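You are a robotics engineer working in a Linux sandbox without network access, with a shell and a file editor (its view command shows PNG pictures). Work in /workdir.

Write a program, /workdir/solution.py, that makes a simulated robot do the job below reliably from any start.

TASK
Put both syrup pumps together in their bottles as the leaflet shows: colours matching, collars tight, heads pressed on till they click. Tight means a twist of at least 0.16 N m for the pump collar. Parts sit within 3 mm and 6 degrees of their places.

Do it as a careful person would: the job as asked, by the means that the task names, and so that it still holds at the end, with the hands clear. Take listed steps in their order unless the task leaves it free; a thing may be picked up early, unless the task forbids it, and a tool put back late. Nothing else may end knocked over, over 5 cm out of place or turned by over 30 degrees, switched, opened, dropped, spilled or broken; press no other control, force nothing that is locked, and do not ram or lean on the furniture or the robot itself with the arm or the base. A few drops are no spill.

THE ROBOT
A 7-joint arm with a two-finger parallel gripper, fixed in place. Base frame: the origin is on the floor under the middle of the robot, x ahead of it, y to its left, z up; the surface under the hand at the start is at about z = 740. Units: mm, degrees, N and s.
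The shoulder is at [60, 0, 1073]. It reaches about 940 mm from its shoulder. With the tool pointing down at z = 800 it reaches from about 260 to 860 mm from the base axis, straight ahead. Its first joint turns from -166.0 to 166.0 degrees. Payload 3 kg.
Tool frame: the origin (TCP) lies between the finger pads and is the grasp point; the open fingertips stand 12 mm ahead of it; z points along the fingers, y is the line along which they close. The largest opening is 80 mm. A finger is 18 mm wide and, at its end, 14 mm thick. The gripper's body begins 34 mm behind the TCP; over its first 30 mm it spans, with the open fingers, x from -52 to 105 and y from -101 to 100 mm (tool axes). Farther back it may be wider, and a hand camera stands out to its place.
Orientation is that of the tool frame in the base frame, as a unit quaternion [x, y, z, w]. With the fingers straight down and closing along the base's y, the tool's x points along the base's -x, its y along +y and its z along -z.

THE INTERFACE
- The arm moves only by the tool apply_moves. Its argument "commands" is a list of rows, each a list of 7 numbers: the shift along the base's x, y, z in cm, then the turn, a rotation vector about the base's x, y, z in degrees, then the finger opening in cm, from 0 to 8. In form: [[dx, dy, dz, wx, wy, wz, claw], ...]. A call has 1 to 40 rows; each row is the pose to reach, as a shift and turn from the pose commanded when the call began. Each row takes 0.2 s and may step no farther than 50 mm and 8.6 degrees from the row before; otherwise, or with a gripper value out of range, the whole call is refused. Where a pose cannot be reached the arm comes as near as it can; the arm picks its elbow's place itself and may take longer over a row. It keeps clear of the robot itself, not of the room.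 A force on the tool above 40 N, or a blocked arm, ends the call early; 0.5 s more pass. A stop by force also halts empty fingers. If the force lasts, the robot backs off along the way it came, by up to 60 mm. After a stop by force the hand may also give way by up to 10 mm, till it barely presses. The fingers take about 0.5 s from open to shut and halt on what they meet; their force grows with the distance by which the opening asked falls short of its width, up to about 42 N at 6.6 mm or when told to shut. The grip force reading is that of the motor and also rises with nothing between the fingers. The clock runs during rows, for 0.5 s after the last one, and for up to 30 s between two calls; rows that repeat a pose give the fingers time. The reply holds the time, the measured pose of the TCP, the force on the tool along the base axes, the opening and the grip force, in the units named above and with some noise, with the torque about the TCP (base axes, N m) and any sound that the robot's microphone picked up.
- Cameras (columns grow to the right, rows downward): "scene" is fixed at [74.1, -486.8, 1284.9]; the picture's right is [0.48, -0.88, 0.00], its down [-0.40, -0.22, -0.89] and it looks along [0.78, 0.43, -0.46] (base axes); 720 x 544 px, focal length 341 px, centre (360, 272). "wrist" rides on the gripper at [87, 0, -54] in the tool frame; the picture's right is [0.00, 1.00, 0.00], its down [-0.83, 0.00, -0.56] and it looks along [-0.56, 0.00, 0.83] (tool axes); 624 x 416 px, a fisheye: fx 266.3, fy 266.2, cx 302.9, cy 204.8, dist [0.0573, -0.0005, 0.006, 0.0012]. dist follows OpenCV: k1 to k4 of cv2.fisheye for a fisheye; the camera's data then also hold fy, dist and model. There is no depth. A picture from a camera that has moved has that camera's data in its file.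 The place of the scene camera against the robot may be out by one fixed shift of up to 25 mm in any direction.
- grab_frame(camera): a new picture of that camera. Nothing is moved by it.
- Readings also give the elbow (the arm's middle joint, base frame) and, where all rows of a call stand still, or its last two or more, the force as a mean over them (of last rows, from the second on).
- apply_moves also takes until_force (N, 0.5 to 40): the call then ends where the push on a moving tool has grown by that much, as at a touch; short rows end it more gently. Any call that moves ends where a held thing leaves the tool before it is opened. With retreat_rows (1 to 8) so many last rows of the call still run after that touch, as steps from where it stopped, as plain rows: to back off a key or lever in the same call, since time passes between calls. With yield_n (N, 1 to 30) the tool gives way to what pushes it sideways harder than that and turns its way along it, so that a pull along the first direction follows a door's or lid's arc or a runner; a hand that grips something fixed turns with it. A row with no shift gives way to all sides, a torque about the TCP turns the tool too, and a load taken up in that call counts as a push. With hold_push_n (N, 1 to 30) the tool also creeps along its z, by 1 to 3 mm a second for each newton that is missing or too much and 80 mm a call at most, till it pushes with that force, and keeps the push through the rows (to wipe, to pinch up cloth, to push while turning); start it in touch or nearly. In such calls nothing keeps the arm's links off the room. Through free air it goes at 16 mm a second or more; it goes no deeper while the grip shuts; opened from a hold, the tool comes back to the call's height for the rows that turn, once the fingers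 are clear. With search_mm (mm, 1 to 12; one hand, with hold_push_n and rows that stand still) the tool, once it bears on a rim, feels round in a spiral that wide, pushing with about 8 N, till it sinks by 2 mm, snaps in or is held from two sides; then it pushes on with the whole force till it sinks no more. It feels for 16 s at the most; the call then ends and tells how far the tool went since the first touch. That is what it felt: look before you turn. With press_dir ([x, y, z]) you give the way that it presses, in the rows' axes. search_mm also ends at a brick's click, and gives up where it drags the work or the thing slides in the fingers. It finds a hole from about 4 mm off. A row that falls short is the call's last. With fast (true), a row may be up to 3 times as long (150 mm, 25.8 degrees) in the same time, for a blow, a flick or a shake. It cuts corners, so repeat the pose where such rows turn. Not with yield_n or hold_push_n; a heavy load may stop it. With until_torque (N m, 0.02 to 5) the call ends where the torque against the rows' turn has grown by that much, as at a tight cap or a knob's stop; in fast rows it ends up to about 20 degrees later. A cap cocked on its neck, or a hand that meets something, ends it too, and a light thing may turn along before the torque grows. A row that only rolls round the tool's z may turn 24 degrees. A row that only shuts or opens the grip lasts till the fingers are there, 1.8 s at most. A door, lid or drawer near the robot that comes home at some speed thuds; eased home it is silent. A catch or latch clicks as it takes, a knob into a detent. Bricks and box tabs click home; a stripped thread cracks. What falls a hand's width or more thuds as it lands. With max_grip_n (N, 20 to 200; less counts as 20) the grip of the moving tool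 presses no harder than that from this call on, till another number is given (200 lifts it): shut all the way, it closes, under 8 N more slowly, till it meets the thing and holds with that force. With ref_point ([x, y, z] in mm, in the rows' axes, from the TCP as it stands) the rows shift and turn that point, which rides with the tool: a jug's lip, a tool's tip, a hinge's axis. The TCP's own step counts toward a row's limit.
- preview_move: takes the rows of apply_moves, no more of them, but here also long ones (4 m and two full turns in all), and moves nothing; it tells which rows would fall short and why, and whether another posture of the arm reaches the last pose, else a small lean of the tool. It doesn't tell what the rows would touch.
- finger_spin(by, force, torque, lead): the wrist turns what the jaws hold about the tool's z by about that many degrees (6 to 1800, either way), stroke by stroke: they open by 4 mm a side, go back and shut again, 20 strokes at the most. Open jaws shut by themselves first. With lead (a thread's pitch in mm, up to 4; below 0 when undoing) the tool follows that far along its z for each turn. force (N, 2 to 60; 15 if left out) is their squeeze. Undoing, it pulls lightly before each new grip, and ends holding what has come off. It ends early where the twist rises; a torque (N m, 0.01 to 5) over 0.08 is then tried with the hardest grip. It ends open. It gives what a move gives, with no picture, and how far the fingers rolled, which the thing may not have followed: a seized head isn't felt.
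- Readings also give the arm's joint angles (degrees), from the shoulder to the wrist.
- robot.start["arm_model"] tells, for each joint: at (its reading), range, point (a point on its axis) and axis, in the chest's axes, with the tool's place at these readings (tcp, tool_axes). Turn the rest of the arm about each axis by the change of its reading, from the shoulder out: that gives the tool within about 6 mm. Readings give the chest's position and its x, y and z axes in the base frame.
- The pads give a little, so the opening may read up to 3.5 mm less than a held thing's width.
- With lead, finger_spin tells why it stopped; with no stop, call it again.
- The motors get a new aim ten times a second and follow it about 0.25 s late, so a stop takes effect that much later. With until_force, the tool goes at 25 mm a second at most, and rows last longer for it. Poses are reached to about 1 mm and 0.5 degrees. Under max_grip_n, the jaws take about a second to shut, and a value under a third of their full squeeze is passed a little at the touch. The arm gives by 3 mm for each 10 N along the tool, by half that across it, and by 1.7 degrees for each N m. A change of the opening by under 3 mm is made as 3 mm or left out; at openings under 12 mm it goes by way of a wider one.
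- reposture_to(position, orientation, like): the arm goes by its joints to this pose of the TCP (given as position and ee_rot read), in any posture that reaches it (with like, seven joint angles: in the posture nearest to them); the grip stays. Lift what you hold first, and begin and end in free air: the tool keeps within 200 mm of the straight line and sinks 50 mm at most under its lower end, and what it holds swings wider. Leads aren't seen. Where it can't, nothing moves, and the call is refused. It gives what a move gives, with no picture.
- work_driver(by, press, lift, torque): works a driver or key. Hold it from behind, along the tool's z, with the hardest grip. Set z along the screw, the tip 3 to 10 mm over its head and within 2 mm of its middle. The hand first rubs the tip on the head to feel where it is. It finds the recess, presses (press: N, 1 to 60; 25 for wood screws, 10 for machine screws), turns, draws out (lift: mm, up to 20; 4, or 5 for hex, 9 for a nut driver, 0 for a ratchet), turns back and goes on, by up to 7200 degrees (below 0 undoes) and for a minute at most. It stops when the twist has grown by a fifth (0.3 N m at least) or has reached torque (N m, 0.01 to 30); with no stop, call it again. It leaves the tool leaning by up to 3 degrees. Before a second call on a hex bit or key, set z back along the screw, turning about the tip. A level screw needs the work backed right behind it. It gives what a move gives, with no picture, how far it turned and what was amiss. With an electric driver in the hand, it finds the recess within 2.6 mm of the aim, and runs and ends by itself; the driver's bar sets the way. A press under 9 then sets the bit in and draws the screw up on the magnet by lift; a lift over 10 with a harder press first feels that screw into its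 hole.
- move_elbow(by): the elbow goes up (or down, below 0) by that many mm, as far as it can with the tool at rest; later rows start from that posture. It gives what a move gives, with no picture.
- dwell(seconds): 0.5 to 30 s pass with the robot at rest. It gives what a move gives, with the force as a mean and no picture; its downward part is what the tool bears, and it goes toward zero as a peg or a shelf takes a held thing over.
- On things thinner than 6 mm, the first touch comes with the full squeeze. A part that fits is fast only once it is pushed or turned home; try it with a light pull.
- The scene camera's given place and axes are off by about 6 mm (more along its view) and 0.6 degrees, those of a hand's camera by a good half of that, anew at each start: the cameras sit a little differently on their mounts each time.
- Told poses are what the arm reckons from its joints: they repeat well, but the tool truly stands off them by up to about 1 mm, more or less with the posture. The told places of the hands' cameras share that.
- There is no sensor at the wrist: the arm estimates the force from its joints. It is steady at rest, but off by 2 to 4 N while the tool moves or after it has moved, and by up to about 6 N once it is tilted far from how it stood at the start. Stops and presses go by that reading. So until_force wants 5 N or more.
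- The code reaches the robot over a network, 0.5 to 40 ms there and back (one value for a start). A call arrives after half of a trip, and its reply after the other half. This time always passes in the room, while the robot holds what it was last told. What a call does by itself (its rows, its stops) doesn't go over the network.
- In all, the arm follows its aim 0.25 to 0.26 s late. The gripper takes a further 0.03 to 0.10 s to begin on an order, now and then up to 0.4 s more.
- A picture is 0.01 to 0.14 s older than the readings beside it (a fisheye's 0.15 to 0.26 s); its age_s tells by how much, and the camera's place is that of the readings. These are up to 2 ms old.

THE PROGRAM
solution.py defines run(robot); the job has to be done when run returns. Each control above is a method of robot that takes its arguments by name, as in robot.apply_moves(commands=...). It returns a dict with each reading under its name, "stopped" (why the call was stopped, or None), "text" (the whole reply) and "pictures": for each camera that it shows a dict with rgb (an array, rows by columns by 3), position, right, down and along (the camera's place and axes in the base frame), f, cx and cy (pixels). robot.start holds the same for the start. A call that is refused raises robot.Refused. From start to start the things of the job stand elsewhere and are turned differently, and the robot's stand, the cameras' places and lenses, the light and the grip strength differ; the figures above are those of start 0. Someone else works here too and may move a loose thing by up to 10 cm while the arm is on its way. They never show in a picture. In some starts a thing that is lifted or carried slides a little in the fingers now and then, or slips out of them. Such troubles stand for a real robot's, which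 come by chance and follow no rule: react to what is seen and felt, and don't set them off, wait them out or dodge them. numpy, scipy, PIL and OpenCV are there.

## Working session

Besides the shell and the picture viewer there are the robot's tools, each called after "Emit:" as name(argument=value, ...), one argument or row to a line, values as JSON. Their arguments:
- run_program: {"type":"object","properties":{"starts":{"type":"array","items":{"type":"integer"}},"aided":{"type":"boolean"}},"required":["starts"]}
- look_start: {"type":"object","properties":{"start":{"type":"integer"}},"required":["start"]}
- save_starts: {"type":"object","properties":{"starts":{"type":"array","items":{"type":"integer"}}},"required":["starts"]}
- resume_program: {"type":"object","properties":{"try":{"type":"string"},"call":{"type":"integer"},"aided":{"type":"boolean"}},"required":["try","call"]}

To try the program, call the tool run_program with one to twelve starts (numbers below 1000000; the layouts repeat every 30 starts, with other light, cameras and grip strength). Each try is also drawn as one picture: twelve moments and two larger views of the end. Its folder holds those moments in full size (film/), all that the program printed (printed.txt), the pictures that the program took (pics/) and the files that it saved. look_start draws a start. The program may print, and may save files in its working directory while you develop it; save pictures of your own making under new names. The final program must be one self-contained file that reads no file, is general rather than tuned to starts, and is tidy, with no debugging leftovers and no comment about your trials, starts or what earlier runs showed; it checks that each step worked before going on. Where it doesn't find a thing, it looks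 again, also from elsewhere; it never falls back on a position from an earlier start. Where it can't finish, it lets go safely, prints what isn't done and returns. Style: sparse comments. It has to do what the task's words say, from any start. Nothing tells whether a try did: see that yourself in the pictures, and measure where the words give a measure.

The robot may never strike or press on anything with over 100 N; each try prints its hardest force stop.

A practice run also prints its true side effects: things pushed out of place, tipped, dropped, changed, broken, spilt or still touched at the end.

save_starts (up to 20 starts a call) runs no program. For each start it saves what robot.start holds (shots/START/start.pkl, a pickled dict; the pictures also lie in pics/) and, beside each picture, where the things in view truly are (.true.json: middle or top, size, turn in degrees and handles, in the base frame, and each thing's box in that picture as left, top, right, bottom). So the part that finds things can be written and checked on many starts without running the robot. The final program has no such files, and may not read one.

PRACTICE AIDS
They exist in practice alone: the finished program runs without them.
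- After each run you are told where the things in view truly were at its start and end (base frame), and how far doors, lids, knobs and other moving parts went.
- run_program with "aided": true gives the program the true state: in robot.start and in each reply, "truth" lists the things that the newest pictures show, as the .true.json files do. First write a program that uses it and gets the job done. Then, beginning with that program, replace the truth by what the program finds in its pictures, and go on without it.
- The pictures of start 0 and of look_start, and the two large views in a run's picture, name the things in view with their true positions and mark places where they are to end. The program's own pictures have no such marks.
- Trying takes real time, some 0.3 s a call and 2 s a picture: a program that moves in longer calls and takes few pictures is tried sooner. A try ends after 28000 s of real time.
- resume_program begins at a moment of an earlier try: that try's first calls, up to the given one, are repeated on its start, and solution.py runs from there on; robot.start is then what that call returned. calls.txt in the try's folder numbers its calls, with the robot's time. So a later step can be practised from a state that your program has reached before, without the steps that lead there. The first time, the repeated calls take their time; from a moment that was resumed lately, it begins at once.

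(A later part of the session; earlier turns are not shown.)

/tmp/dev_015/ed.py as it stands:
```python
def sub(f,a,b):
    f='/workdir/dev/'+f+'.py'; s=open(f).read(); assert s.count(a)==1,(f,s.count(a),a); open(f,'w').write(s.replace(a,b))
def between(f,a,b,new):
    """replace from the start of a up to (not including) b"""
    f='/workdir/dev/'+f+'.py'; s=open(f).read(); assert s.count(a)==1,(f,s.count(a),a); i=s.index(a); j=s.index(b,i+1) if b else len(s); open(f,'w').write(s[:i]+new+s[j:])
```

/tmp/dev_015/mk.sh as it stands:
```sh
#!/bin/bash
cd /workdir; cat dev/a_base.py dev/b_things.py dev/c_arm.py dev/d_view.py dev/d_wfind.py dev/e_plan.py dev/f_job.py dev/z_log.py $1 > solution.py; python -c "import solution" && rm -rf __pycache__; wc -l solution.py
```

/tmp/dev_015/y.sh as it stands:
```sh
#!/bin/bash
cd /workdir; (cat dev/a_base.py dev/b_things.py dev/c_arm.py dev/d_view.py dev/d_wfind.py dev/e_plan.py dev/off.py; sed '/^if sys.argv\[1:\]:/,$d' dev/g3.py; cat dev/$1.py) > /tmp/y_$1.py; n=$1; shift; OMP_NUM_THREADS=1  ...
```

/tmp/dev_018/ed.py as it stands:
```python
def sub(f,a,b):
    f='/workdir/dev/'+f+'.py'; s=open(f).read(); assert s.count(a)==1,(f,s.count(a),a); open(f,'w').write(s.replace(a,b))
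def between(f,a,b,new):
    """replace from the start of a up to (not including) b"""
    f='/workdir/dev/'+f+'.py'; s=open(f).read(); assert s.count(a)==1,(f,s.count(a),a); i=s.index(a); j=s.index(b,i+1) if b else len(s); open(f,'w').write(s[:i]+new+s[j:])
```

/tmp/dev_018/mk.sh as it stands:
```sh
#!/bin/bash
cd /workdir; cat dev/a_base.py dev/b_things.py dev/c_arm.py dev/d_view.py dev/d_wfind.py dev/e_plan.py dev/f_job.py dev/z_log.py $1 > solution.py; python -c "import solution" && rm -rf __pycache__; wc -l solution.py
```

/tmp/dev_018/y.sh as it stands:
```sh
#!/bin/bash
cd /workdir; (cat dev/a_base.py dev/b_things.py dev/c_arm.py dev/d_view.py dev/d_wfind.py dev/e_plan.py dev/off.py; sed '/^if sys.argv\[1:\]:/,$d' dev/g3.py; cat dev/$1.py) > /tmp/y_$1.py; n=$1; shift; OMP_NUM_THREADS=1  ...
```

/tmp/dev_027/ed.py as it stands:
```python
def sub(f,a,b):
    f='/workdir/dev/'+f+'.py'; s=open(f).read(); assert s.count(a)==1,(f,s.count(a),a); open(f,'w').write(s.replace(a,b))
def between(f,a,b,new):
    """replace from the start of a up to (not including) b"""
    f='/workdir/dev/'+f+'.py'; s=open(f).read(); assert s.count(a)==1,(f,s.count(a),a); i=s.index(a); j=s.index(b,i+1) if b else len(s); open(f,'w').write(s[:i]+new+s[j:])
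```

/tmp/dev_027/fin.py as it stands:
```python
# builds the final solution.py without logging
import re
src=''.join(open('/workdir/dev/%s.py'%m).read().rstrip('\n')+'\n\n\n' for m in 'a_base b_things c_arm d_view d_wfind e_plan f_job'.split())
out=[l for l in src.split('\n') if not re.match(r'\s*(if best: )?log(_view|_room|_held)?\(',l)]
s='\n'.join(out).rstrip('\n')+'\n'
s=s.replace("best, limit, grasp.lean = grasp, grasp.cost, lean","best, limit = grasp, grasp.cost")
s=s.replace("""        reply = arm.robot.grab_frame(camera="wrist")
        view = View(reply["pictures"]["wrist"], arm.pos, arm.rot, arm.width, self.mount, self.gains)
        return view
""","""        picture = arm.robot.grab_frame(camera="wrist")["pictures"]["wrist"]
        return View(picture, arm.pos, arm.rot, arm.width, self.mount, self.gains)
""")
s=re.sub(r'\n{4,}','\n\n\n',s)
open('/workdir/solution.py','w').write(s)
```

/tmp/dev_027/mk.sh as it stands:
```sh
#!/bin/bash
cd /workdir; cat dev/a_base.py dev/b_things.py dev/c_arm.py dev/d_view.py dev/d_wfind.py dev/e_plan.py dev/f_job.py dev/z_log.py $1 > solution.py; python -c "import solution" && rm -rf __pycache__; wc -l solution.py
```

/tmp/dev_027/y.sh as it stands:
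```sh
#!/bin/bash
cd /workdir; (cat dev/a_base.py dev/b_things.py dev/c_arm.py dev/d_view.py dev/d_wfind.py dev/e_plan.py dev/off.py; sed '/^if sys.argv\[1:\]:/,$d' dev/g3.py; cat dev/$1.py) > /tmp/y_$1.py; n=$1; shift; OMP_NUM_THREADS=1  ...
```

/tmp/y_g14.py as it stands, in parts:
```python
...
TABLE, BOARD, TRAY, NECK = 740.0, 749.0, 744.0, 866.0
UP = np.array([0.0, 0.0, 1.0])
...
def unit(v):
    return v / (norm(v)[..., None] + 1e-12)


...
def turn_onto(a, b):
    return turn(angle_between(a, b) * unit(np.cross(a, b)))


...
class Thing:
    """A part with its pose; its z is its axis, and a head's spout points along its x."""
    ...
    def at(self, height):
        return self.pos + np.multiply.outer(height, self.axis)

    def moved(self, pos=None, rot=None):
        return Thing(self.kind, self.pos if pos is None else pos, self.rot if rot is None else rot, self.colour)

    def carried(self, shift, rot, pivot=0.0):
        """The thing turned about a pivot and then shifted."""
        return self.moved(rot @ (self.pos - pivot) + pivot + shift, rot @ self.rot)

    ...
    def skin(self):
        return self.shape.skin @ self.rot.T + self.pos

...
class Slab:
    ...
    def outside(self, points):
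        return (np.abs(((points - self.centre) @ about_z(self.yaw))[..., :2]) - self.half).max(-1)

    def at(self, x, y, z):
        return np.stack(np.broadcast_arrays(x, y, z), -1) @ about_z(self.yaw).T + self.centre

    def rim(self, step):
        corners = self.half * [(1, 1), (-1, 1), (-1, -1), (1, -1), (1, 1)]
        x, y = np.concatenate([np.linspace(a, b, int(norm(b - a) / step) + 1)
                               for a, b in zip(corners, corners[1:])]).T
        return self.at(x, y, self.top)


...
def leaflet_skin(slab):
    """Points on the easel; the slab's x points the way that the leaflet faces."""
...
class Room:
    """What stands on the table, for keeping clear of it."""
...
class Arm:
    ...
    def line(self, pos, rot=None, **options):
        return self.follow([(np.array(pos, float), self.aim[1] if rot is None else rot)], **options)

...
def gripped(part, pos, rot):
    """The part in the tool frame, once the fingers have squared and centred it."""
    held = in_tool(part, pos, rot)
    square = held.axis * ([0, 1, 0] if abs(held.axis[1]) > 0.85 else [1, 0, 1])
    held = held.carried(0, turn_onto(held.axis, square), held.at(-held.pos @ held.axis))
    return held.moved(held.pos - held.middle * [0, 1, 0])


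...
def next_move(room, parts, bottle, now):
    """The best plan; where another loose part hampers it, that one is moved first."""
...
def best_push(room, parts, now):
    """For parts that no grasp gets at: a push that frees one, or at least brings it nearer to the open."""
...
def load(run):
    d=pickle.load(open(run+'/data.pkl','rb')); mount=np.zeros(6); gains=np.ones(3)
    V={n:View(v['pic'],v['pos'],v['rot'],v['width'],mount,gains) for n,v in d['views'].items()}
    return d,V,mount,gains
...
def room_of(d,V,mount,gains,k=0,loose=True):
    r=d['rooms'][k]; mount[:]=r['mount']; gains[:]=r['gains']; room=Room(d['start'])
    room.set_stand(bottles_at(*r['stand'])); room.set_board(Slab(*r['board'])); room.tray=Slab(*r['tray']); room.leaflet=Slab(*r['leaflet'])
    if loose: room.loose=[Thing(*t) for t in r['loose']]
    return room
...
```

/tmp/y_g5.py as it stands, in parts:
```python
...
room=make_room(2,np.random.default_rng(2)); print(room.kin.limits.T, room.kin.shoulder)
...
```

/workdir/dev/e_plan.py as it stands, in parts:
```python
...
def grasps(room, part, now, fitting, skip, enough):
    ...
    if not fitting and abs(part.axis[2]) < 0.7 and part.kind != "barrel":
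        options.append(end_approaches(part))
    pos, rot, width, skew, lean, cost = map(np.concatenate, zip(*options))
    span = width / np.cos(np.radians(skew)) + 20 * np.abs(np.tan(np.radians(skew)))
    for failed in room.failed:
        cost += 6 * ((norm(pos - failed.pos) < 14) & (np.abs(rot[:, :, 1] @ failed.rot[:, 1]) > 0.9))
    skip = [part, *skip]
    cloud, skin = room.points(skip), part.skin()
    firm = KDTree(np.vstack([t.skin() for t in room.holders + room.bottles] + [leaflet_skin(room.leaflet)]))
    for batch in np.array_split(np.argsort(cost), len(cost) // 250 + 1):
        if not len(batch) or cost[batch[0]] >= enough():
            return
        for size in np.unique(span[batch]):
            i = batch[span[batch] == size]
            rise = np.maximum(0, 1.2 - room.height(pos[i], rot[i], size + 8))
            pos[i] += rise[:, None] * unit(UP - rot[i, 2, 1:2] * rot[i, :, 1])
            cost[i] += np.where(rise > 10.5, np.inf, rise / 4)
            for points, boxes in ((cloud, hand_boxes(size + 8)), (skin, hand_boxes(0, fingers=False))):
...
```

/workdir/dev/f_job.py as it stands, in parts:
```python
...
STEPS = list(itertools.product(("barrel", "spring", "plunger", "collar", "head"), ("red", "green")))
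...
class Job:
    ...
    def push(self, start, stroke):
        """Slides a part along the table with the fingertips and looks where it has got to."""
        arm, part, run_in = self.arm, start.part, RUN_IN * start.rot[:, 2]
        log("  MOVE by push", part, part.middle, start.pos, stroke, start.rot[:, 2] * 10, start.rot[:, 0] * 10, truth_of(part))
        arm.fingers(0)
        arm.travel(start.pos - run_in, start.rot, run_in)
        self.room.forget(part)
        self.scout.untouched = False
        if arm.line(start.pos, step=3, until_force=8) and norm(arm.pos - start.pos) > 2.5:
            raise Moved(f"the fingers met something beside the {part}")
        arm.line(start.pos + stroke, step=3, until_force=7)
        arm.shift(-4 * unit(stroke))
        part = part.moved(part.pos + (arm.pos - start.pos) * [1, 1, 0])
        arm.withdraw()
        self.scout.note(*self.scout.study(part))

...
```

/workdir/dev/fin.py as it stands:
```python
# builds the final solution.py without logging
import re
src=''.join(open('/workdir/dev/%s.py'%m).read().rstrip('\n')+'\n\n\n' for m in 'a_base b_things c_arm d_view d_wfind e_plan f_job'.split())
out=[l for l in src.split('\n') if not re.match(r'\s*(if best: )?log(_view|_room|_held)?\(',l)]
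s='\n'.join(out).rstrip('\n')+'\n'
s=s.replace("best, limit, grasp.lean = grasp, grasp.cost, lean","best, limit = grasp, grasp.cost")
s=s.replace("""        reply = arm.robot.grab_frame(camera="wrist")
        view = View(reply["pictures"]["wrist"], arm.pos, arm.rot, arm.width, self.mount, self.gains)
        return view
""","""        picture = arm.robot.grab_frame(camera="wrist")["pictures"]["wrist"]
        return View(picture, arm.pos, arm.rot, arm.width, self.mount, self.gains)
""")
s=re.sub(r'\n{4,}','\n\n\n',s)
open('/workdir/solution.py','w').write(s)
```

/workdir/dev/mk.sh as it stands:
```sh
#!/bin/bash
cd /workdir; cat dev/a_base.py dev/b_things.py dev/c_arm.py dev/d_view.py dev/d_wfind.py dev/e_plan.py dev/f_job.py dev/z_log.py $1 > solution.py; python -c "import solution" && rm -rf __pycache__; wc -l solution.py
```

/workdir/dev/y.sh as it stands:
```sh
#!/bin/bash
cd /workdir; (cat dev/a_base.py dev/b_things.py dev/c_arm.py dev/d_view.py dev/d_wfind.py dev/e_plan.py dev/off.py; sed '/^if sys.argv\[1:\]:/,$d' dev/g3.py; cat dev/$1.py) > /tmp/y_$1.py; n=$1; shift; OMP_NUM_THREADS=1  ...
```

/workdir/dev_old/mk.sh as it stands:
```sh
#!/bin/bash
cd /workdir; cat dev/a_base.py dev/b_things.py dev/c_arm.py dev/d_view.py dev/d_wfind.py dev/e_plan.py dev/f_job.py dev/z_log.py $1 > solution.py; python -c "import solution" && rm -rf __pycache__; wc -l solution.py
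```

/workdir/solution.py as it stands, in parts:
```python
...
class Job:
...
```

```bash
cd /workdir
echo "STEPS[:] = STEPS[:2]" > /tmp/two.py; dev/mk.sh /tmp/two.py
```

```text
2086 solution.py
```

Emit:
resume_program(
  try="027_start86",
  call=46,
  aided=true,
)

```text
start 86: the program ran to its end; ended at 117 s after 0 calls; force stops 0; side effects: none; picture: runs/028_start86/film.png
truly, at the start (base frame, mm): syrup stand middle [654.0, 53.0, 803.0], turned 9.0 degrees; pump barrel middle [661.0, -309.0, 761.0], turned 7.0 degrees; pump spring middle [574.0, -139.0, 764.0], turned -77.0 degrees; red plunger middle [746.0, -280.0, 774.0], turned 103.0 degrees; pump barrel middle [434.0, -205.0, 755.0], turned 81.0 degrees; pump spring middle [617.0, -328.0, 764.0], turned -80.0 degrees; green plunger middle [802.0, -142.0, 765.0], turned 98.0 degrees; pump collar middle [670.0, 330.0, 760.0], turned 90.0 degrees; red pump head middle [555.0, 430.0, 756.0], turned 90.0 degrees; pump collar middle [670.0, 430.0, 760.0], turned 90.0 degrees; green pump head middle [555.0, 330.0, 756.0], turned 90.0 degrees; syrup pump leaflet middle [337.0, 103.0, 873.0], turned 89.0 degrees; drying board middle [610.0, -200.0, 782.0], turned 90.0 degrees
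truly, at the end (base frame, mm): syrup stand middle [654.0, 53.0, 803.0], turned 9.0 degrees; pump barrel middle [683.0, -20.0, 752.0], turned 104.0 degrees; pump spring middle [574.0, -139.0, 764.0], turned -77.0 degrees; red plunger middle [746.0, -280.0, 774.0], turned 103.0 degrees; pump barrel middle [434.0, -205.0, 755.0], turned 81.0 degrees; pump spring middle [617.0, -328.0, 764.0], turned -80.0 degrees; green plunger middle [802.0, -142.0, 765.0], turned 98.0 degrees; pump collar middle [670.0, 330.0, 760.0], turned 90.0 degrees; red pump head middle [555.0, 430.0, 756.0], turned 90.0 degrees; pump collar middle [670.0, 430.0, 760.0], turned 90.0 degrees; green pump head middle [555.0, 330.0, 756.0], turned 90.0 degrees; drying board middle [610.0, -200.0, 782.0], turned 90.0 degrees; syrup pump leaflet middle [337.0, 103.0, 873.0], turned 89.0 degrees
Traceback (most recent call last):
  File "solution.py", line 2081, in run
    try: _run(Counted(robot))
         ~~~~^^^^^^^^^^^^^^^^
  File "solution.py", line 2040, in run
    job = Job(robot)
  File "solution.py", line 1685, in __init__
    self.room = Room(robot.start)
                ~~~~^^^^^^^^^^^^^
  File "solution.py", line 345, in __init__
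    self.kin, self.lens = Kinematics(start), np.array(start["pictures"]["scene"]["position"])
                                                      ~~~~~~~~~~~~~~~~~^^^^^^^^^
KeyError: 'scene'

 real 105
```

```bash
cd /workdir; python - <<'EOF'
import json
j=json.load(open('runs/027_start86/pics/000_scene.json')); print(j['position'])
open('/tmp/two.py','w').write('''STEPS[:] = STEPS[:2]
_init = Room.__init__
def _i(self, start):
    start = dict(start); start["pictures"] = {"scene": {"position": %s}}
    _init(self, start)
Room.__init__ = _i
''' % j['position'])
EOF
dev/mk.sh /tmp/two.py
```

```text
[231.1, -475.9, 1283.2]
2091 solution.py
```

Emit:
resume_program(
  try="027_start86",
  call=46,
  aided=true,
)

```text
start 86: the program ran to its end; ended at 562 s after 133 calls; force stops 0; side effects: none; picture: runs/029_start86/film.png
truly, at the start (base frame, mm): syrup stand middle [654.0, 53.0, 803.0], turned 9.0 degrees; pump barrel middle [661.0, -309.0, 761.0], turned 7.0 degrees; pump spring middle [574.0, -139.0, 764.0], turned -77.0 degrees; red plunger middle [746.0, -280.0, 774.0], turned 103.0 degrees; pump barrel middle [434.0, -205.0, 755.0], turned 81.0 degrees; pump spring middle [617.0, -328.0, 764.0], turned -80.0 degrees; green plunger middle [802.0, -142.0, 765.0], turned 98.0 degrees; pump collar middle [670.0, 330.0, 760.0], turned 90.0 degrees; red pump head middle [555.0, 430.0, 756.0], turned 90.0 degrees; pump collar middle [670.0, 430.0, 760.0], turned 90.0 degrees; green pump head middle [555.0, 330.0, 756.0], turned 90.0 degrees; syrup pump leaflet middle [337.0, 103.0, 873.0], turned 89.0 degrees; drying board middle [610.0, -200.0, 782.0], turned 90.0 degrees
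truly, at the end (base frame, mm): syrup stand middle [654.0, 53.0, 803.0], turned 9.0 degrees; pump barrel middle [683.0, -20.0, 752.0], turned 104.0 degrees; pump spring middle [574.0, -139.0, 764.0], turned -77.0 degrees; red plunger middle [746.0, -280.0, 774.0], turned 103.0 degrees; pump barrel middle [592.0, 42.0, 819.0], turned -84.0 degrees; pump spring middle [617.0, -328.0, 764.0], turned -80.0 degrees; green plunger middle [802.0, -142.0, 765.0], turned 98.0 degrees; pump collar middle [670.0, 330.0, 760.0], turned 90.0 degrees; red pump head middle [555.0, 430.0, 756.0], turned 90.0 degrees; pump collar middle [670.0, 430.0, 760.0], turned 90.0 degrees; green pump head middle [555.0, 330.0, 756.0], turned 90.0 degrees; drying board middle [610.0, -200.0, 782.0], turned 90.0 degrees; syrup pump leaflet middle [337.0, 103.0, 873.0], turned 89.0 degrees; pump tray middle [610.0, 380.0, 746.0], turned 90.0 degrees
Stopped because the barrel cannot be laid ready. Not done: barrel (green bottle).
  MOVE by push barrel [681.6 -20.4 752. ] [669.2   6.6 761.5] [ 10. -24.   0.] [-0.8  5.8 -8.1] [-1.1  8.   5.
  MOVE by push barrel [681.9 -20.5 752.1] [669.5   6.6 761.5] [  9.9 -24.    0. ] [-0.8  5.8 -8.1] [-1.   8.  
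  MOVE by push barrel [681.7 -20.6 752.2] [669.4   6.5 761.5] [  9.9 -24.    0. ] [-0.8  5.8 -8.1] [-1.   8.  
  MOVE by push barrel [682.2 -20.2 752.2] [669.8   6.8 761.5] [  9.9 -24.    0. ] [-0.8  5.8 -8.1] [-1.   8.  
  MOVE by push barrel [681.9 -20.5 752.1] [669.6   6.6 761.5] [  9.9 -24.    0. ] [-0.8  5.8 -8.1] [-1.1  8.  
  MOVE by push barrel [681.9 -20.5 752.3] [669.6   6.5 761.5] [  9.9 -24.    0. ] [-0.8  5.8 -8.1] [-1.   8.  
  MOVE by push barrel [682.  -20.2 751.7] [669.7   6.8 761.5] [  9.9 -24.    0. ] [-0.8  5.8 -8.1] [-1.   8.   real 644
```

```bash
cd /workdir; grep -n -A22 "MOVE by push" runs/029_start86/log.txt | head -50 | cut -c1-230
```

```text
129:  MOVE by push barrel [681.6 -20.4 752. ] [669.2   6.6 761.5] [ 10. -24.   0.] [-0.8  5.8 -8.1] [-1.1  8.   5.9] err [-1.4 -0.4 -0. ] tilt 85 yaw 104.0
130-  rows 2  [591.3  42.  944.9] off [-0.3 -0.5 -0.1] F [ 1.   0.5 -0.9] w 0.0 t 271.5 AG 149.0  
131-  rows 14  [672.4 -17.4 793.8] off [ 0.1 -0.7 -0.1] F [ 0.5  2.2 -2.3] w 0.0 t 274.9 AG 73.8  
132-  travel planned [-10.  42.   0. 101.  42.  57.  43.] got [ -4.  42.  -6. 101.  46.  60.  41.] gap [73.8]
133-  rows 15 {'until_force': 8} [669.7   5.9 762.2] off [ 0.5 -0.7  0.7] F [1.6 1.  2.3] w 0.0 t 278.5 AG 44.6  
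134-  rows 10 {'until_force': 7} [670.3   4.5 762.3] off [-8.9 21.9  0.8] F [ 1.2  1.1 -0.6] w 0.0 t 279.7 AG 44.5 stopped in row 3: the force on the tool changed by as much as was asked; the commanded pos 
135-  rows 2  [669.1   7.8 762.2] off [ 0.3 -0.4 -0.1] F [ 1.8 -0.5  1.3] w 0.0 t 280.6 AG 44.1  
136-  rows 4  [671.7 -15.1 793.5] off [-0.2  0.3 -1. ] F [ 2.8  2.2 -1.1] w 0.0 t 281.9 AG 72.8  
137-  rows 16  [674.7 -21.4 834.4] off [-0.1  0.2 -0.7] F [ 0.2  0.  -0.8] w 0.0 t 285.9 AG 75.6  
138-  travel planned [ -2.  31.   0. 114.   1.  35. -23.] got [  2.  31.  -4. 114.   5.  35. -26.] gap [75.6]
139-  view 19 real 296
140-  rows 13  [682.6 -25.9 835. ] off [-0.1  0.3 -0.1] F [ 0.5  0.5 -0.3] w 0.0 t 289.5 AG 73.2  
141-  travel planned [  -3.   32.    0.  111.    2.   38. -104.] got [-11.  32.   9. 111.  -6.  38. -99.] gap [73.2]
142-  view 20 real 300
143-     judge barrel [681.9 -20.5 752.1] [9.7 2.1 0.9] 0.87 1.94 sunk -0.2
144-     judge barrel [681.9 -20.5 752.1] [9.7 2.1 0.9] 0.87 1.94 sunk -0.2
145-found barrel [681.9 -20.5 752.1] [9.7 2.1 0.9] 1.94 err [-1.1 -0.5  0.1] tilt 85 yaw 104.0
146:  MOVE by push barrel [681.9 -20.5 752.1] [669.5   6.6 761.5] [  9.9 -24.    0. ] [-0.8  5.8 -8.1] [-1.   8.   5.9] err [-1.1 -0.5  0.1] tilt 85 yaw 104.0
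147-  rows 2  [682.6 -25.9 835.1] off [-0.1  0.2  0. ] F [ 0.5  0.6 -0.2] w 0.0 t 314.9 AG 73.3  
148-  rows 24  [671.7 -18.4 799.4] off [ 0.2 -0.  -0.6] F [ 3.5  0.6 -0.7] w 0.0 t 320.4 AG 83.3  
149-  rows 3  [672.7 -16.6 793.8] off [ 0.1  0.1 -0.1] F [ 3.1  0.5 -1.1] w 0.0 t 321.5 AG 75.1  
150-  travel planned [-10.  42.   0. 101.  42.  57.  44.] got [ -5.  42.  -5. 101.  45.  59.  42.] gap [75.1]
151-  rows 15 {'until_force': 8} [669.5   6.4 762.2] off [-0.  -0.2  0.7] F [1.6 0.9 2.5] w 0.0 t 325.0 AG 45.3  
152-  rows 10 {'until_force': 7} [669.9   6.  762.2] off [-9.6 23.4  0.7] F [1.6 1.3 0.3] w 0.0 t 326.1 AG 44.8 stopped in row 3: the force on the tool changed by as much as was asked; the commanded pos 
153-  rows 2  [668.8   8.7 762.2] off [ 0.4 -1.   0. ] F [ 0.6 -0.3  4.7] w 0.0 t 327.2 AG 45.8  
154-  rows 4  [671.5 -14.1 793.7] off [-0.1 -0.3 -0.9] F [ 1.8  1.3 -1. ] w 0.0 t 328.5 AG 74.0  
155-  rows 16  [674.7 -20.6 834.1] off [ 0.3  0.2 -1. ] F [-0.7  1.8 -1.7] w 0.0 t 332.4 AG 75.9  
156-  travel planned [ -2.  31.   0. 114.   1.  35. -23.] got [  2.  31.  -4. 113.   4.  35. -25.] gap [75.9]
157-  view 21 real 351
158-  rows 13  [682.  -25.2 835.2] off [-0.4  0.2  0.1] F [ 0.3 -0.4 -1.5] w 0.0 t 336.0 AG 72.4  
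159-  travel planned [  -2.   32.    0.  111.    2.   38. -104.] got [-12.  32.  10. 110.  -7.  38. -98.] gap [72.4]
160-  view 22 real 355
161-     judge barrel [681.7 -20.6 752.3] [9.7 2.1 0.9] 0.87 1.94 sunk -0.4
162-     judge barrel [681.7 -20.6 752.2] [9.7 2.1 0.9] 0.87 1.94 sunk -0.4
163-found barrel [681.7 -20.6 752.2] [9.7 2.1 0.9] 1.94 err [-1.3 -0.6  0.2] tilt 85 yaw 104.0
164:  MOVE by push barrel [681.7 -20.6 752.2] [669.4   6.5 761.5] [  9.9 -24.    0. ] [-0.8  5.8 -8.1] [-1.   8.   5.9] err [-1.3 -0.6  0.2] tilt 85 yaw 104.0
165-  rows 2  [682.  -25.2 835.2] off [-0.3  0.1  0.1] F [ 0.3 -0.5 -1.5] w 0.0 t 358.4 AG 73.3  
166-  rows 24  [671.5 -18.8 800. ] off [ 0.2 -0.5 -0. ] F [ 2.7  1.2 -0.4] w 0.0 t 363.8 AG 83.6  
167-  rows 3  [672.5 -16.9 793.1] off [ 0.1 -0.1 -0.8] F [2.6 0.1 0.5] w 0.0 t 364.9 AG 74.1  
168-  travel planned [-10.  42.   0. 101.  42.  57.  44.] got [ -5.  42.  -5. 101.  45.  59.  42.] gap [74.1]
169-  rows 15 {'until_force': 8} [669.2   6.1 762.1] off [-0.2 -0.4  0.6] F [0.1 1.2 0.9] w 0.0 t 368.5 AG 45.5  
170-  rows 10 {'until_force': 7} [670.4   5.1 762.2] off [-8.9 22.7  0.7] F [ 1.3  1.1 -1.5] w 0.0 t 369.6 AG 46.0 stopped in row 3: the force on the tool changed by as much as was asked; the commanded pos 
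171-  rows 2  [668.7   9.  762.1] off [-0.2  0.2 -0.1] F [ 1.1 -0.2  0.4] w 0.0 t 370.5 AG 45.9  
172-  rows 4  [671.3 -14.7 793.6] off [-0.6 -0.4 -1. ] F [1.8 1.5 0.8] w 0.0 t 371.8 AG 73.9  
173-  rows 16  [674.3 -20.9 834.8] off [-0.  -0.4 -0.5] F [-0.7  0.4  0.3] w 0.0 t 375.7 AG 76.1  
174-  travel planned [ -2.  30.   0. 114.   1.  35. -22.] got [  1.  31.  -3. 114.   3.  35. -24.] gap [76.1]
175-  view 23 real 404
176-  rows 13  [682.  -24.4 834.9] off [-0.2  0.7 -0.4] F [ 0.6  0.2 -2.9] w 0.0 t 379.2 AG 71.8  
177-  travel planned [  -2.   32.    0.  111.    2.   38. -104.] got [-12.  32.  10. 111.  -8.  38. -97.] gap [71.8]
178-  view 24 real 408
```

```bash
cd /workdir/dev; python - <<'EOF'
from ed import *
sub('f_job','arm.line(start.pos + stroke, step=3, until_force=7)','arm.line(start.pos + stroke, step=3, until_force=13)')
EOF
cd ..; dev/mk.sh /tmp/two.py; grep -n "" runs/029_start86/calls.txt | sed -n 40,52p | tr '\n' ';'; grep -n "##" runs/029_start86/log.txt
```

```text
2091 solution.py
40:40 104.2 s apply_moves;41:41 105.5 s apply_moves;42:42 108.8 s apply_moves;43:43 110.0 s apply_moves;44:44 114.8 s apply_moves;45:45 116.3 s reposture_to;46:46 117.5 s apply_moves;47:47 119.2 s apply_moves;48:48 124.6 s apply_moves;49:49 125.9 s apply_moves;50:50 126.0 s grab_frame;51:51 127.9 s apply_moves;52:52 128.1 s grab_frame;2:## barrel red 119.2 call 1
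128:## barrel green 246.6 call 55
```

Emit:
resume_program(
  try="027_start86",
  call=46,
  aided=true,
)

```text
start 86: the program ran to its end; ended at 403 s after 112 calls; force stops 0; side effects: none; picture: runs/030_start86/film.png
truly, at the start (base frame, mm): syrup stand middle [654.0, 53.0, 803.0], turned 9.0 degrees; pump barrel middle [661.0, -309.0, 761.0], turned 7.0 degrees; pump spring middle [574.0, -139.0, 764.0], turned -77.0 degrees; red plunger middle [746.0, -280.0, 774.0], turned 103.0 degrees; pump barrel middle [434.0, -205.0, 755.0], turned 81.0 degrees; pump spring middle [617.0, -328.0, 764.0], turned -80.0 degrees; green plunger middle [802.0, -142.0, 765.0], turned 98.0 degrees; pump collar middle [670.0, 330.0, 760.0], turned 90.0 degrees; red pump head middle [555.0, 430.0, 756.0], turned 90.0 degrees; pump collar middle [670.0, 430.0, 760.0], turned 90.0 degrees; green pump head middle [555.0, 330.0, 756.0], turned 90.0 degrees; syrup pump leaflet middle [337.0, 103.0, 873.0], turned 89.0 degrees; drying board middle [610.0, -200.0, 782.0], turned 90.0 degrees
truly, at the end (base frame, mm): syrup stand middle [654.0, 53.0, 803.0], turned 9.0 degrees; pump barrel middle [715.0, 64.0, 819.0], turned 122.0 degrees; pump spring middle [580.0, -167.0, 764.0], turned -80.0 degrees; red plunger middle [746.0, -319.0, 774.0], turned 101.0 degrees; pump barrel middle [593.0, 44.0, 819.0], turned -111.0 degrees; pump spring middle [614.0, -358.0, 764.0], turned -83.0 degrees; green plunger middle [802.0, -142.0, 765.0], turned 98.0 degrees; pump collar middle [670.0, 330.0, 760.0], turned 90.0 degrees; red pump head middle [555.0, 430.0, 756.0], turned 90.0 degrees; pump collar middle [670.0, 430.0, 760.0], turned 90.0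 degrees; green pump head middle [555.0, 330.0, 756.0], turned 90.0 degrees; drying board middle [613.0, -231.0, 782.0], turned 87.0 degrees; syrup pump leaflet middle [337.0, 103.0, 873.0], turned 89.0 degrees; pump tray middle [610.0, 380.0, 746.0], turned 90.0 degrees
  MOVE by push barrel [681.7 -20.4 752.1] [669.4   6.6 761.5] [ 10. -24.   0.] [-0.8  5.8 -8.1] [-1.1  8.   5.
  MOVE barrel [9.8 1.9 0.8] [722.2 -26.5 760.1] 23.6 43.7 cost 23.3 [ 386.4 -239.1  767.8]
DROP stopped in row 13: the held thing left the tool; the commanded pose is now the measured one [716.3  56.6  real 392
```

```bash
cd /workdir; grep -n -A75 "MOVE by push" runs/030_start86/log.txt | grep -v "travel planned" | cut -c1-200; python - <<'EOF'
import pickle
d=pickle.load(open('/workdir/runs/030_start86/data.pkl','rb'))
for i,v in d['views'].items():
    if i>=17: print(i,[(t['name'][:12],t['centre'][:2],t['yaw']) for t in v['truth'] if 'board' in t['name'] or 'barrel' in t['name'] or 'red plunger' in t['name']])
EOF
```

```text
139:  MOVE by push barrel [681.7 -20.4 752.1] [669.4   6.6 761.5] [ 10. -24.   0.] [-0.8  5.8 -8.1] [-1.1  8.   5.9] err [-1.3 -0.4  0.1] tilt 85 yaw 104.0
140-  rows 2  [591.7  42.9 945. ] off [-0.1  0.2  0. ] F [ 0.2  2.1 -1.7] w 0.0 t 291.7 AG 149.2  
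141-  rows 14  [673. -17. 794.] off [ 0.5 -0.3  0.1] F [ 2.3  1.3 -1.7] w 0.0 t 295.2 AG 75.1  
143-  rows 15 {'until_force': 8} [669.4   6.3 762.2] off [ 0.  -0.3  0.7] F [ 4.2 -1.3  2.2] w 0.0 t 298.7 AG 45.8  
144-  rows 10 {'until_force': 13} [680.2 -17.  763.1] off [0.9 0.4 1.6] F [2.9 4.3 3.9] w 0.0 t 301.2 AG 45.5  
145-  rows 2  [678.  -14.3 760.7] off [-0.  -0.7 -1.2] F [ 2.1  1.8 -1. ] w 0.0 t 302.1 AG 43.5  
146-  rows 4  [681.3 -36.8 793.5] off [ 0.1  0.3 -0.4] F [ 1.4  2.2 -2.5] w 0.0 t 303.5 AG 76.2  
147-  rows 17  [683.5 -43.7 835.3] off [-0.2  0.   0.1] F [-1.2  1.1  0.4] w 0.0 t 307.6 AG 89.6  
149-  view 21 real 256
150-  rows 13  [691.6 -47.7 834.7] off [-0.   0.6 -0.5] F [ 0.7  0.  -1.6] w 0.0 t 311.2 AG 79.1  
152-  posture [  -6.   33.    1.  108.    0.   39. -105.] [-0.4  0.1  0. ] 312.4 None
153-  view 22 real 262
154-     judge barrel [686.5 -33.  751.5] [9.8 1.9 0.8] 0.87 1.94 sunk 0.7
155-     judge barrel [686.4 -36.8 751.8] [9.6 2.6 1.1] 0.87 1.49 sunk -0.3
156-found barrel [686.5 -33.  751.5] [9.8 1.9 0.8] 1.94 err [-0.5 -0.  -0.5] tilt 85 yaw 102.0
157-  grasp barrel cost 13.4 lean 80.0 h -15.0 open 41.6 [ 393.9 -206.1  760.7] [-1.4  1.5 -9.8] [-6.6 -7.6 -0.2]
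158-  grasp barrel cost 9.4 lean 55.0 h -15.0 open 41.6 [ 382.3 -239.6  760.7] [-3.9 -1.2 -9.1] [-8.7 -2.7  4.1]
159-  MOVE barrel [9.8 1.9 0.8] [722.2 -26.5 760.1] 23.6 43.7 cost 23.3 [ 386.4 -239.1  767.8]
160-  rows 8  [720.9 -35.3 799.1] off [ 0.1  0.  -0. ] F [ 0.6  2.  -1.7] w 52.0 t 326.9 AG 76.6  
162-  view 23 real 287
163-  before grasp [ 0.4  0.2 -0.1] [ 0.  -0.1  0. ] 0.93 1.00 err [-0.1  0.1 -0.7] tilt 85 yaw 102.0
164-  rows 2  [721.8 -33.2 791.2] off [ 0.3  0.2 -0.1] F [0.3 0.6 0.2] w 52.0 t 328.1 AG 70.7  
165-  rows 12 {'until_force': 9} [723.  -26.2 760.1] off [ 0.4  0.2 -0. ] F [ 3.1 -0.1 -1.3] w 52.0 t 331.0 AG 47.9  
166-  rows 2  [723.2 -26.1 760.5] off [0.5 0.2 0.4] F [ 2.4  1.6 -1.2] w 30.0 t 332.1 AG 48.2  
167-  held [-9.3  0.   5.7] [-10.   0.  -0.] 30.0
168-  rows 4  [722.8 -26.8 830.1] off [-0.  -0.5 -0.1] F [-0.1  1.1 -1.1] w 30.0 t 333.5 AG 90.2  
169-  rows 22  [ 388.1 -239.3  919.4] off [-0.6 -0.  -0.3] F [ 0.3  2.  -1.4] w 30.0 t 338.6 AG 95.7  
171-  posture [-37.  -8.  -2. 154.  22.  36. -75.] [-0.3 -0.2  0.2] 339.8 None
172-  rows 6  [ 386.4 -239.   812.6] off [ 0.   0.1 -0.2] F [ 1.5 -0.1 -1.3] w 30.0 t 341.6 AG 42.0  
174-  rows 8 {'until_force': 8} [ 386.2 -238.9  782. ] off [-0.2  0.2  0.2] F [ 1.6 -0.4 -1.9] w 30.0 t 343.7 AG 32.4  
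175-  rows 9 {'until_force': 7} [ 386.5 -239.1  767.9] off [ 0.1 -0.   0.1] F [ 0.1  0.1 -0.5] w 30.0 t 346.0 AG 28.0  
176-  rows 2  [ 386.5 -239.1  767.9] off [ 0.1 -0.   0. ] F [ 0.1  0.1 -0.4] w 38.0 t 347.2 AG 28.0  
177-  rows 4  [ 381.  -246.   806.5] off [ 0.2  0.1 -0.3] F [ 0.7  2.1 -1.9] w 38.0 t 348.5 AG 44.5  
178-  rows 10  [ 348.2 -270.   835.4] off [-0.3 -0.1  0. ] F [-0.1  1.2  0. ] w 38.0 t 351.4 AG 75.5  
180-  view 24 real 321
181-  rows 10  [ 368.9 -262.2  835.5] off [0.3 0.3 0.1] F [ 0.9 -0.2 -1.4] w 38.0 t 354.3 AG 73.6  
183-  view 25 real 326
184-     judge barrel [ 347.8 -231.3  751.1] [9.8 1.7 0.9] 0.86 1.93 sunk 0.5
185-     judge barrel [ 350.3 -246.4  763.6] [ 9.5  3.2 -0.1] 0.86 1.41 sunk -7.2
186-found barrel [ 347.8 -231.3  751.1] [9.8 1.7 0.9] 1.93 err [-0.2  0.7 -0.9] tilt 85 yaw 97.0
187-  grasp barrel cost 12.2 lean 65.0 h -14.5 open 41.6 [ 379.3 -226.6  759.4] [-3.5  0.4 -9.4] [-9.2 -2.   3.4]
188-  rows 20  [ 393.2 -227.6  796.9] off [-0.1  0.5  0. ] F [ 0.6 -0.4  2.1] w 42.0 t 360.6 AG 48.0  
190-  view 26 real 334
191-  before grasp [ 0.6 -0.5  0.2] [ 0.  -0.1  0.3] 0.97 1.00 err [ 0.4  0.1 -0.7] tilt 85 yaw 97.0
192-  rows 2  [ 390.9 -227.8  789.5] off [-0.1  0.3  0.1] F [1.  0.3 2.6] w 42.0 t 361.8 AG 41.8  
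193-  rows 12 {'until_force': 9} [ 380.3 -226.7  758.9] off [ 0.4  0.3 -0.5] F [ 1.6 -1.6  1.2] w 42.0 t 364.8 AG 19.9  
194-  rows 2  [ 380.4 -226.8  759.1] off [ 0.4  0.1 -0.2] F [ 1.6 -1.6  1.6] w 22.8 t 365.9 AG 20.0  
195-  held [-14.7  -0.   -1.9] [-9.  -0.  -4.3] 22.8
196-  rows 4  [ 380.3 -226.7  829.3] off [0.2 0.2 0.1] F [ 0.2  0.  -0.1] w 22.8 t 367.2 AG 71.7  
197-  rows 2  [ 401.1 -226.   836.6] off [ 0.1 -0.1  0.4] F [-0.4  1.6  1.2] w 22.8 t 368.4 AG 83.8  
199-  posture [-31.  12.  -1. 141.  -9.  47. -38.] [-0.3 -0.6  0.1] 369.5 None
200-  rows 22  [ 699.8   12.5 1056.6] off [ 0.   0.1 -0.3] F [3.6 0.6 0.3] w 22.8 t 374.5 AG 208.4  
202-  posture [ -13.   32.   -0.   82.   49.   97. -110.] [ 0.1 -0.  -0.2] 376.1 None
203-  rows 9  [715.6  58.5 977.8] off [ 0.2  0.1 -0.1] F [4.  3.3 1.6] w 22.8 t 378.4 AG 150.4  
205-  view 27 real 362
206-  in hand [ 0.  -0.1  0.3] [ 0.2 -0.2 -0. ] 0.83 err [ 0.2  0.5 -0.2] tilt 1 yaw 160.0 nominal err [ 0.3  0.1 -0.1] tilt 1 yaw 160.0
207-  stack [ 0.8 -0.7  0. ] 0.76 0.34
208-  rows 2  [716.2  56.9 978.2] off [-0.1 -0.5  0.4] F [2.9 4.1 1.5] w 22.8 t 379.7 AG 152.6  
209-DROP stopped in row 13: the held thing left the tool; the commanded pose is now the measured one [716.3  56.6 925.4] 0.0
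210-  rows 2  [716.3  56.5 925.4] off [ 0.  -0.1  0. ] F [3.4 1.7 0.9] w 47.6 t 384.0 AG 105.5  
211-  rows 4  [725.8  21.7 942.5] off [-0.1 -0.  -0. ] F [5.  3.  0.4] w 47.6 t 385.3 AG 144.1  
212-  rows 13  [714.2  63.7 944.8] off [ 0.   0.9 -0.2] F [ 1.7  0.3 -1.3] w 47.6 t 388.5 AG 149.4  
214-  view 28 real 376
17 [('pump barrel', [683.0, -20.0], 104.0), ('red plunger', [746.0, -280.0], 103.0), ('pump barrel', [592.0, 44.0], -113.0), ('drying board', [610.0, -200.0], 90.0)]
18 [('pump barrel', [683.0, -20.0], 104.0), ('red plunger', [746.0, -280.0], 103.0), ('pump barrel', [593.0, 44.0], -111.0), ('drying board', [610.0, -200.0], 90.0)]
19 [('pump barrel', [683.0, -20.0], 104.0), ('red plunger', [746.0, -280.0], 103.0), ('pump barrel', [593.0, 44.0], -111.0), ('drying board', [610.0, -200.0], 90.0)]
20 [('pump barrel', [683.0, -20.0], 104.0), ('red plunger', [746.0, -280.0], 103.0), ('pump barrel', [593.0, 44.0], -111.0), ('drying board', [610.0, -200.0], 90.0)]
21 [('pump barrel', [687.0, -33.0], 102.0), ('red plunger', [746.0, -280.0], 103.0), ('pump barrel', [593.0, 44.0], -111.0), ('drying board', [610.0, -200.0], 90.0)]
22 [('pump barrel', [687.0, -33.0], 102.0), ('red plunger', [746.0, -280.0], 103.0), ('pump barrel', [593.0, 44.0], -111.0), ('drying board', [610.0, -200.0], 90.0)]
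23 [('pump barrel', [687.0, -33.0], 102.0), ('red plunger', [746.0, -280.0], 103.0), ('pump barrel', [593.0, 44.0], -111.0), ('drying board', [610.0, -200.0], 90.0)]
24 [('pump barrel', [348.0, -232.0], 97.0), ('red plunger', [746.0, -319.0], 101.0), ('pump barrel', [593.0, 44.0], -111.0), ('drying board', [613.0, -231.0], 87.0)]
25 [('pump barrel', [348.0, -232.0], 97.0), ('red plunger', [746.0, -319.0], 101.0), ('pump barrel', [593.0, 44.0], -111.0), ('drying board', [613.0, -231.0], 87.0)]
26 [('pump barrel', [348.0, -232.0], 97.0), ('red plunger', [746.0, -319.0], 101.0), ('pump barrel', [593.0, 44.0], -111.0), ('drying board', [613.0, -231.0], 87.0)]
27 [('pump barrel', [714.0, 63.0], 160.0), ('red plunger', [746.0, -319.0], 101.0), ('pump barrel', [593.0, 44.0], -111.0), ('drying board', [613.0, -231.0], 87.0)]
28 [('pump barrel', [715.0, 64.0], 122.0), ('red plunger', [746.0, -319.0], 101.0), ('pump barrel', [593.0, 44.0], -111.0), ('drying board', [613.0, -231.0], 87.0)]
29 [('pump barrel', [715.0, 64.0], 122.0), ('red plunger', [746.0, -319.0], 101.0), ('pump barrel', [593.0, 44.0], -111.0), ('drying board', [613.0, -231.0], 87.0)]
30 [('pump barrel', [715.0, 64.0], 122.0), ('red plunger', [746.0, -319.0], 101.0), ('pump barrel', [593.0, 44.0], -111.0), ('drying board', [613.0, -231.0], 87.0)]
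31 [('pump barrel', [715.0, 64.0], 122.0), ('red plunger', [746.0, -319.0], 101.0), ('pump barrel', [593.0, 44.0], -111.0), ('drying board', [613.0, -231.0], 87.0)]
```

```bash
cd /workdir; cat > dev/g16.py <<'EOF'
d,V,mount,gains=load('runs/030_start86'); room=room_of(d,V,mount,gains); q=np.array([0,20,0,100,0,60,0.])
room.loose=[t for t in room.loose if t.kind!='barrel']; r=room.stacks['red']; r.append(Thing('barrel',[*r[0].pos[:2],866]))
def barrel(m,ax):
    p=Thing('barrel',[0,0,0],turn_onto(UP,unit(np.array(ax,float)))); return p.moved(np.array(m)-p.middle)
for m,ax in (([686.5,-33,751.5],[9.8,1.9,.8]),([681.7,-20.4,752.1],[9.7,2.1,.9])):
    p=barrel(m,ax); room.loose.append(p); b=room.stacks['green'][0]
    for k in range(4):
        t=time.time(); plan=next_move(room,[p],b,q)
        if plan:
            g=plan[0]; sq=gripped(p,g.pos,g.rot).carried(g.pos,g.rot)
            print('grasp',g.pos,'cost %.1f'%g.cost,'span %.1f'%g.span,'tip',p.at(-108),'->',sq.at(-108),'in board by %.0f'%-room.board.outside(sq.at(-108)),'%.0fs'%(time.time()-t)); break
        try: s,st=best_push(room,[p],q)
        except Lost: print('no push'); break
        print('push',s.pos,st,s.rot[:,2],'%.0fs'%(time.time()-t)); room.loose.remove(p); p=p.moved(p.pos+st-6*unit(st)); room.loose.append(p)
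    room.loose.remove(p)
EOF
dev/y.sh g16
cd dev; python - <<'EOF'
from ed import *
sub('e_plan','''    firm = KDTree(np.vstack([t.skin() for t in room.holders + room.bottles] + [leaflet_skin(room.leaflet)]))
''','''    edges = [slab.rim(2) - depth * UP for slab in room.slabs for depth in np.arange(2.5, slab.top - TABLE, 3)]
    firm = KDTree(np.vstack([t.skin() for t in room.holders + room.bottles] + [leaflet_skin(room.leaflet), *edges]))
''')
EOF
cd ..; echo with edges; dev/y.sh g16
```

```text
with edgesTraceback (most recent call last):
  File "/tmp/y_g16.py", line 1547, in <module>
    d,V,mount,gains=load('runs/030_start86'); room=room_of(d,V,mount,gains); q=np.array([0,20,0,100,0,60,0.])
                                                   ~~~~~~~^^^^^^^^^^^^^^^^^
  File "/tmp/y_g16.py", line 1500, in room_of
    r=d['rooms'][k]; mount[:]=r['mount']; gains[:]=r['gains']; room=Room(d['start'])
                                                                    ~~~~^^^^^^^^^^^^
  File "/tmp/y_g16.py", line 345, in __init__
    self.kin, self.lens = Kinematics(start), np.array(start["pictures"]["scene"]["position"])
                                                      ~~~~~~~~~~~~~~~~~^^^^^^^^^
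KeyError: 'scene'
Traceback (most recent call last):
  File "/tmp/y_g16.py", line 1548, in <module>
    d,V,mount,gains=load('runs/030_start86'); room=room_of(d,V,mount,gains); q=np.array([0,20,0,100,0,60,0.])
                                                   ~~~~~~~^^^^^^^^^^^^^^^^^
  File "/tmp/y_g16.py", line 1501, in room_of
    r=d['rooms'][k]; mount[:]=r['mount']; gains[:]=r['gains']; room=Room(d['start'])
                                                                    ~~~~^^^^^^^^^^^^
  File "/tmp/y_g16.py", line 345, in __init__
    self.kin, self.lens = Kinematics(start), np.array(start["pictures"]["scene"]["position"])
                                                      ~~~~~~~~~~~~~~~~~^^^^^^^^^
KeyError: 'scene'
```

```bash
cd /workdir; sed -i "1s/.*/d,V,mount,gains=load('runs\/030_start86'); d['start']=dict(d['start'],pictures={'scene':{'position':[231.1,-475.9,1283.2]}}); room=room_of(d,V,mount,gains); q=np.array([0,20,0,100,0,60,0.])/" dev/g16.py; echo "with edges"; dev/y.sh g16; echo "without"; sed 's/, \*edges\]/]/' /tmp/y_g16.py > /tmp/y_g16n.py; OMP_NUM_THREADS=1 python /tmp/y_g16n.py
```

```text
with edges
push [606.5 -43.4 759.3] [101.    1.7   0. ] [-0.2  0.6 -0.8] 22s
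grasp [812.8 -25.3 754.6] cost 9.0 span 23.6 tip [721.8 -43.  746.6] -> [721.8 -43.  746.6] in board by -17 0s
push [669.4   6.9 761.5] [  9.8 -24.1   0. ] [-0.1  0.6 -0.8] 26s
grasp [751.5 -25.7 765.8] cost 28.4 span 36.7 tip [629.9 -51.8 746.6] -> [631.1   6.6 747.8] in board by -67 19s
without
grasp [722.3 -26.6 760.1] cost 23.6 span 43.7 tip [626.8 -44.6 746.6] -> [656.4 -95.7 736.3] in board by 36 11s
push [669.4   6.9 761.5] [  9.8 -24.1   0. ] [-0.1  0.6 -0.8] 20s
grasp [722.6 -31.9 764.4] cost 20.3 span 43.7 tip [629.9 -51.8 746.6] -> [ 659.7 -102.3  742.4] in board by 42 10s
```

```bash
cd /workdir
cp dev/g7.py dev/g7b.py; (timeout 570 dev/y.sh g7 1 "range(30)" > /tmp/a0.txt 2>&1 & timeout 570 dev/y.sh g7b 5 25 > /tmp/a1.txt 2>&1; wait); cat /tmp/a0.txt; echo; cat /tmp/a1.txt; dev/mk.sh /tmp/two.py
```

```text
0  0 b11 MOVEb9 b11(15s) s0 s6 p0 p0 c1 c1 h2 h2
6  6 b13 b17 s0 s0 p8(16s) p0 c2 c2 h1 h2
14 14 b8 MOVEb4 b8(25s) s0 s3 p0 p0 c1 c2 h1 h2
23 23 b10 b14 s0 s0 MOVEp7 p8 p2 c1 c1 h1 h2
24 24 b12 MOVEb12 b8(16s) s0 s6 p0 p0 c1 c2 h2 h2
25 25 b8 b11 s0 s5 MOVEp3 p11 p0 c2 c6 h2 h2
{('barrel', 'ok'): 55, ('barrel', 'move'): 3, ('spring', 'ok'): 58, ('plunger', 'ok'): 56, ('collar', 'ok'): 58, ('head', 'ok'): 58, ('plunger', 'move'): 2}

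1  8 b19 MOVEb20 b8(48s) s0 s8 p0 p0
5 13 b16 MOVEb10 b10(13s) s0 s1 p0 p13
7 23 b9 b11 s3 s14 p0 p7(13s)
10 10 b11 MOVEb16 b7 s8 s8 p0 p12
11 21 b11 MOVEb8 b10 s2 s8 p0 p0
14 21 b15 MOVEb5 b10 s0 s1 p0 p0
15  1 b9 MOVEb9 b6 s5 s12 p0 p0
20 12 b15 MOVEb7 b6 s0 s0 p11 p0
{('barrel', 'ok'): 43, ('spring', 'ok'): 50, ('plunger', 'ok'): 50, ('barrel', 'move'): 7}
2092 solution.py
```

Emit:
resume_program(
  try="027_start86",
  call=46,
  aided=true,
)

```text
start 86: the program ran to its end; ended at 410 s after 104 calls; force stops 0; side effects: none; picture: runs/031_start86/film.png
truly, at the start (base frame, mm): syrup stand middle [654.0, 53.0, 803.0], turned 9.0 degrees; pump barrel middle [661.0, -309.0, 761.0], turned 7.0 degrees; pump spring middle [574.0, -139.0, 764.0], turned -77.0 degrees; red plunger middle [746.0, -280.0, 774.0], turned 103.0 degrees; pump barrel middle [434.0, -205.0, 755.0], turned 81.0 degrees; pump spring middle [617.0, -328.0, 764.0], turned -80.0 degrees; green plunger middle [802.0, -142.0, 765.0], turned 98.0 degrees; pump collar middle [670.0, 330.0, 760.0], turned 90.0 degrees; red pump head middle [555.0, 430.0, 756.0], turned 90.0 degrees; pump collar middle [670.0, 430.0, 760.0], turned 90.0 degrees; green pump head middle [555.0, 330.0, 756.0], turned 90.0 degrees; syrup pump leaflet middle [337.0, 103.0, 873.0], turned 89.0 degrees; drying board middle [610.0, -200.0, 782.0], turned 90.0 degrees
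truly, at the end (base frame, mm): syrup stand middle [654.0, 53.0, 803.0], turned 9.0 degrees; pump barrel middle [714.0, 63.0, 819.0], turned -141.0 degrees; pump spring middle [574.0, -139.0, 764.0], turned -77.0 degrees; red plunger middle [746.0, -280.0, 774.0], turned 103.0 degrees; pump barrel middle [592.0, 43.0, 819.0], turned -119.0 degrees; pump spring middle [617.0, -328.0, 764.0], turned -80.0 degrees; green plunger middle [802.0, -142.0, 765.0], turned 98.0 degrees; pump collar middle [670.0, 330.0, 760.0], turned 90.0 degrees; red pump head middle [555.0, 430.0, 756.0], turned 90.0 degrees; pump collar middle [670.0, 430.0, 760.0], turned 90.0 degrees; green pump head middle [555.0, 330.0, 756.0], turned 90.0 degrees; drying board middle [610.0, -200.0, 782.0], turned 90.0 degrees; syrup pump leaflet middle [337.0, 103.0, 873.0], turned 89.0 degrees; pump tray middle [610.0, 380.0, 746.0], turned 90.0 degrees
  MOVE by push barrel [681.5 -20.5 752.1] [669.2   6.5 761.5] [ 10. -24.   0.] [-0.8  5.8 -8.1] [-1.1  8.   5.
  MOVE by push barrel [682.6 -23.4 752.2] [604.8 -46.8 755.8] [49.8 10.8  0. ] [-0.4  2.  -9.8] [ 2.1 -9.6 -2. real 396
```

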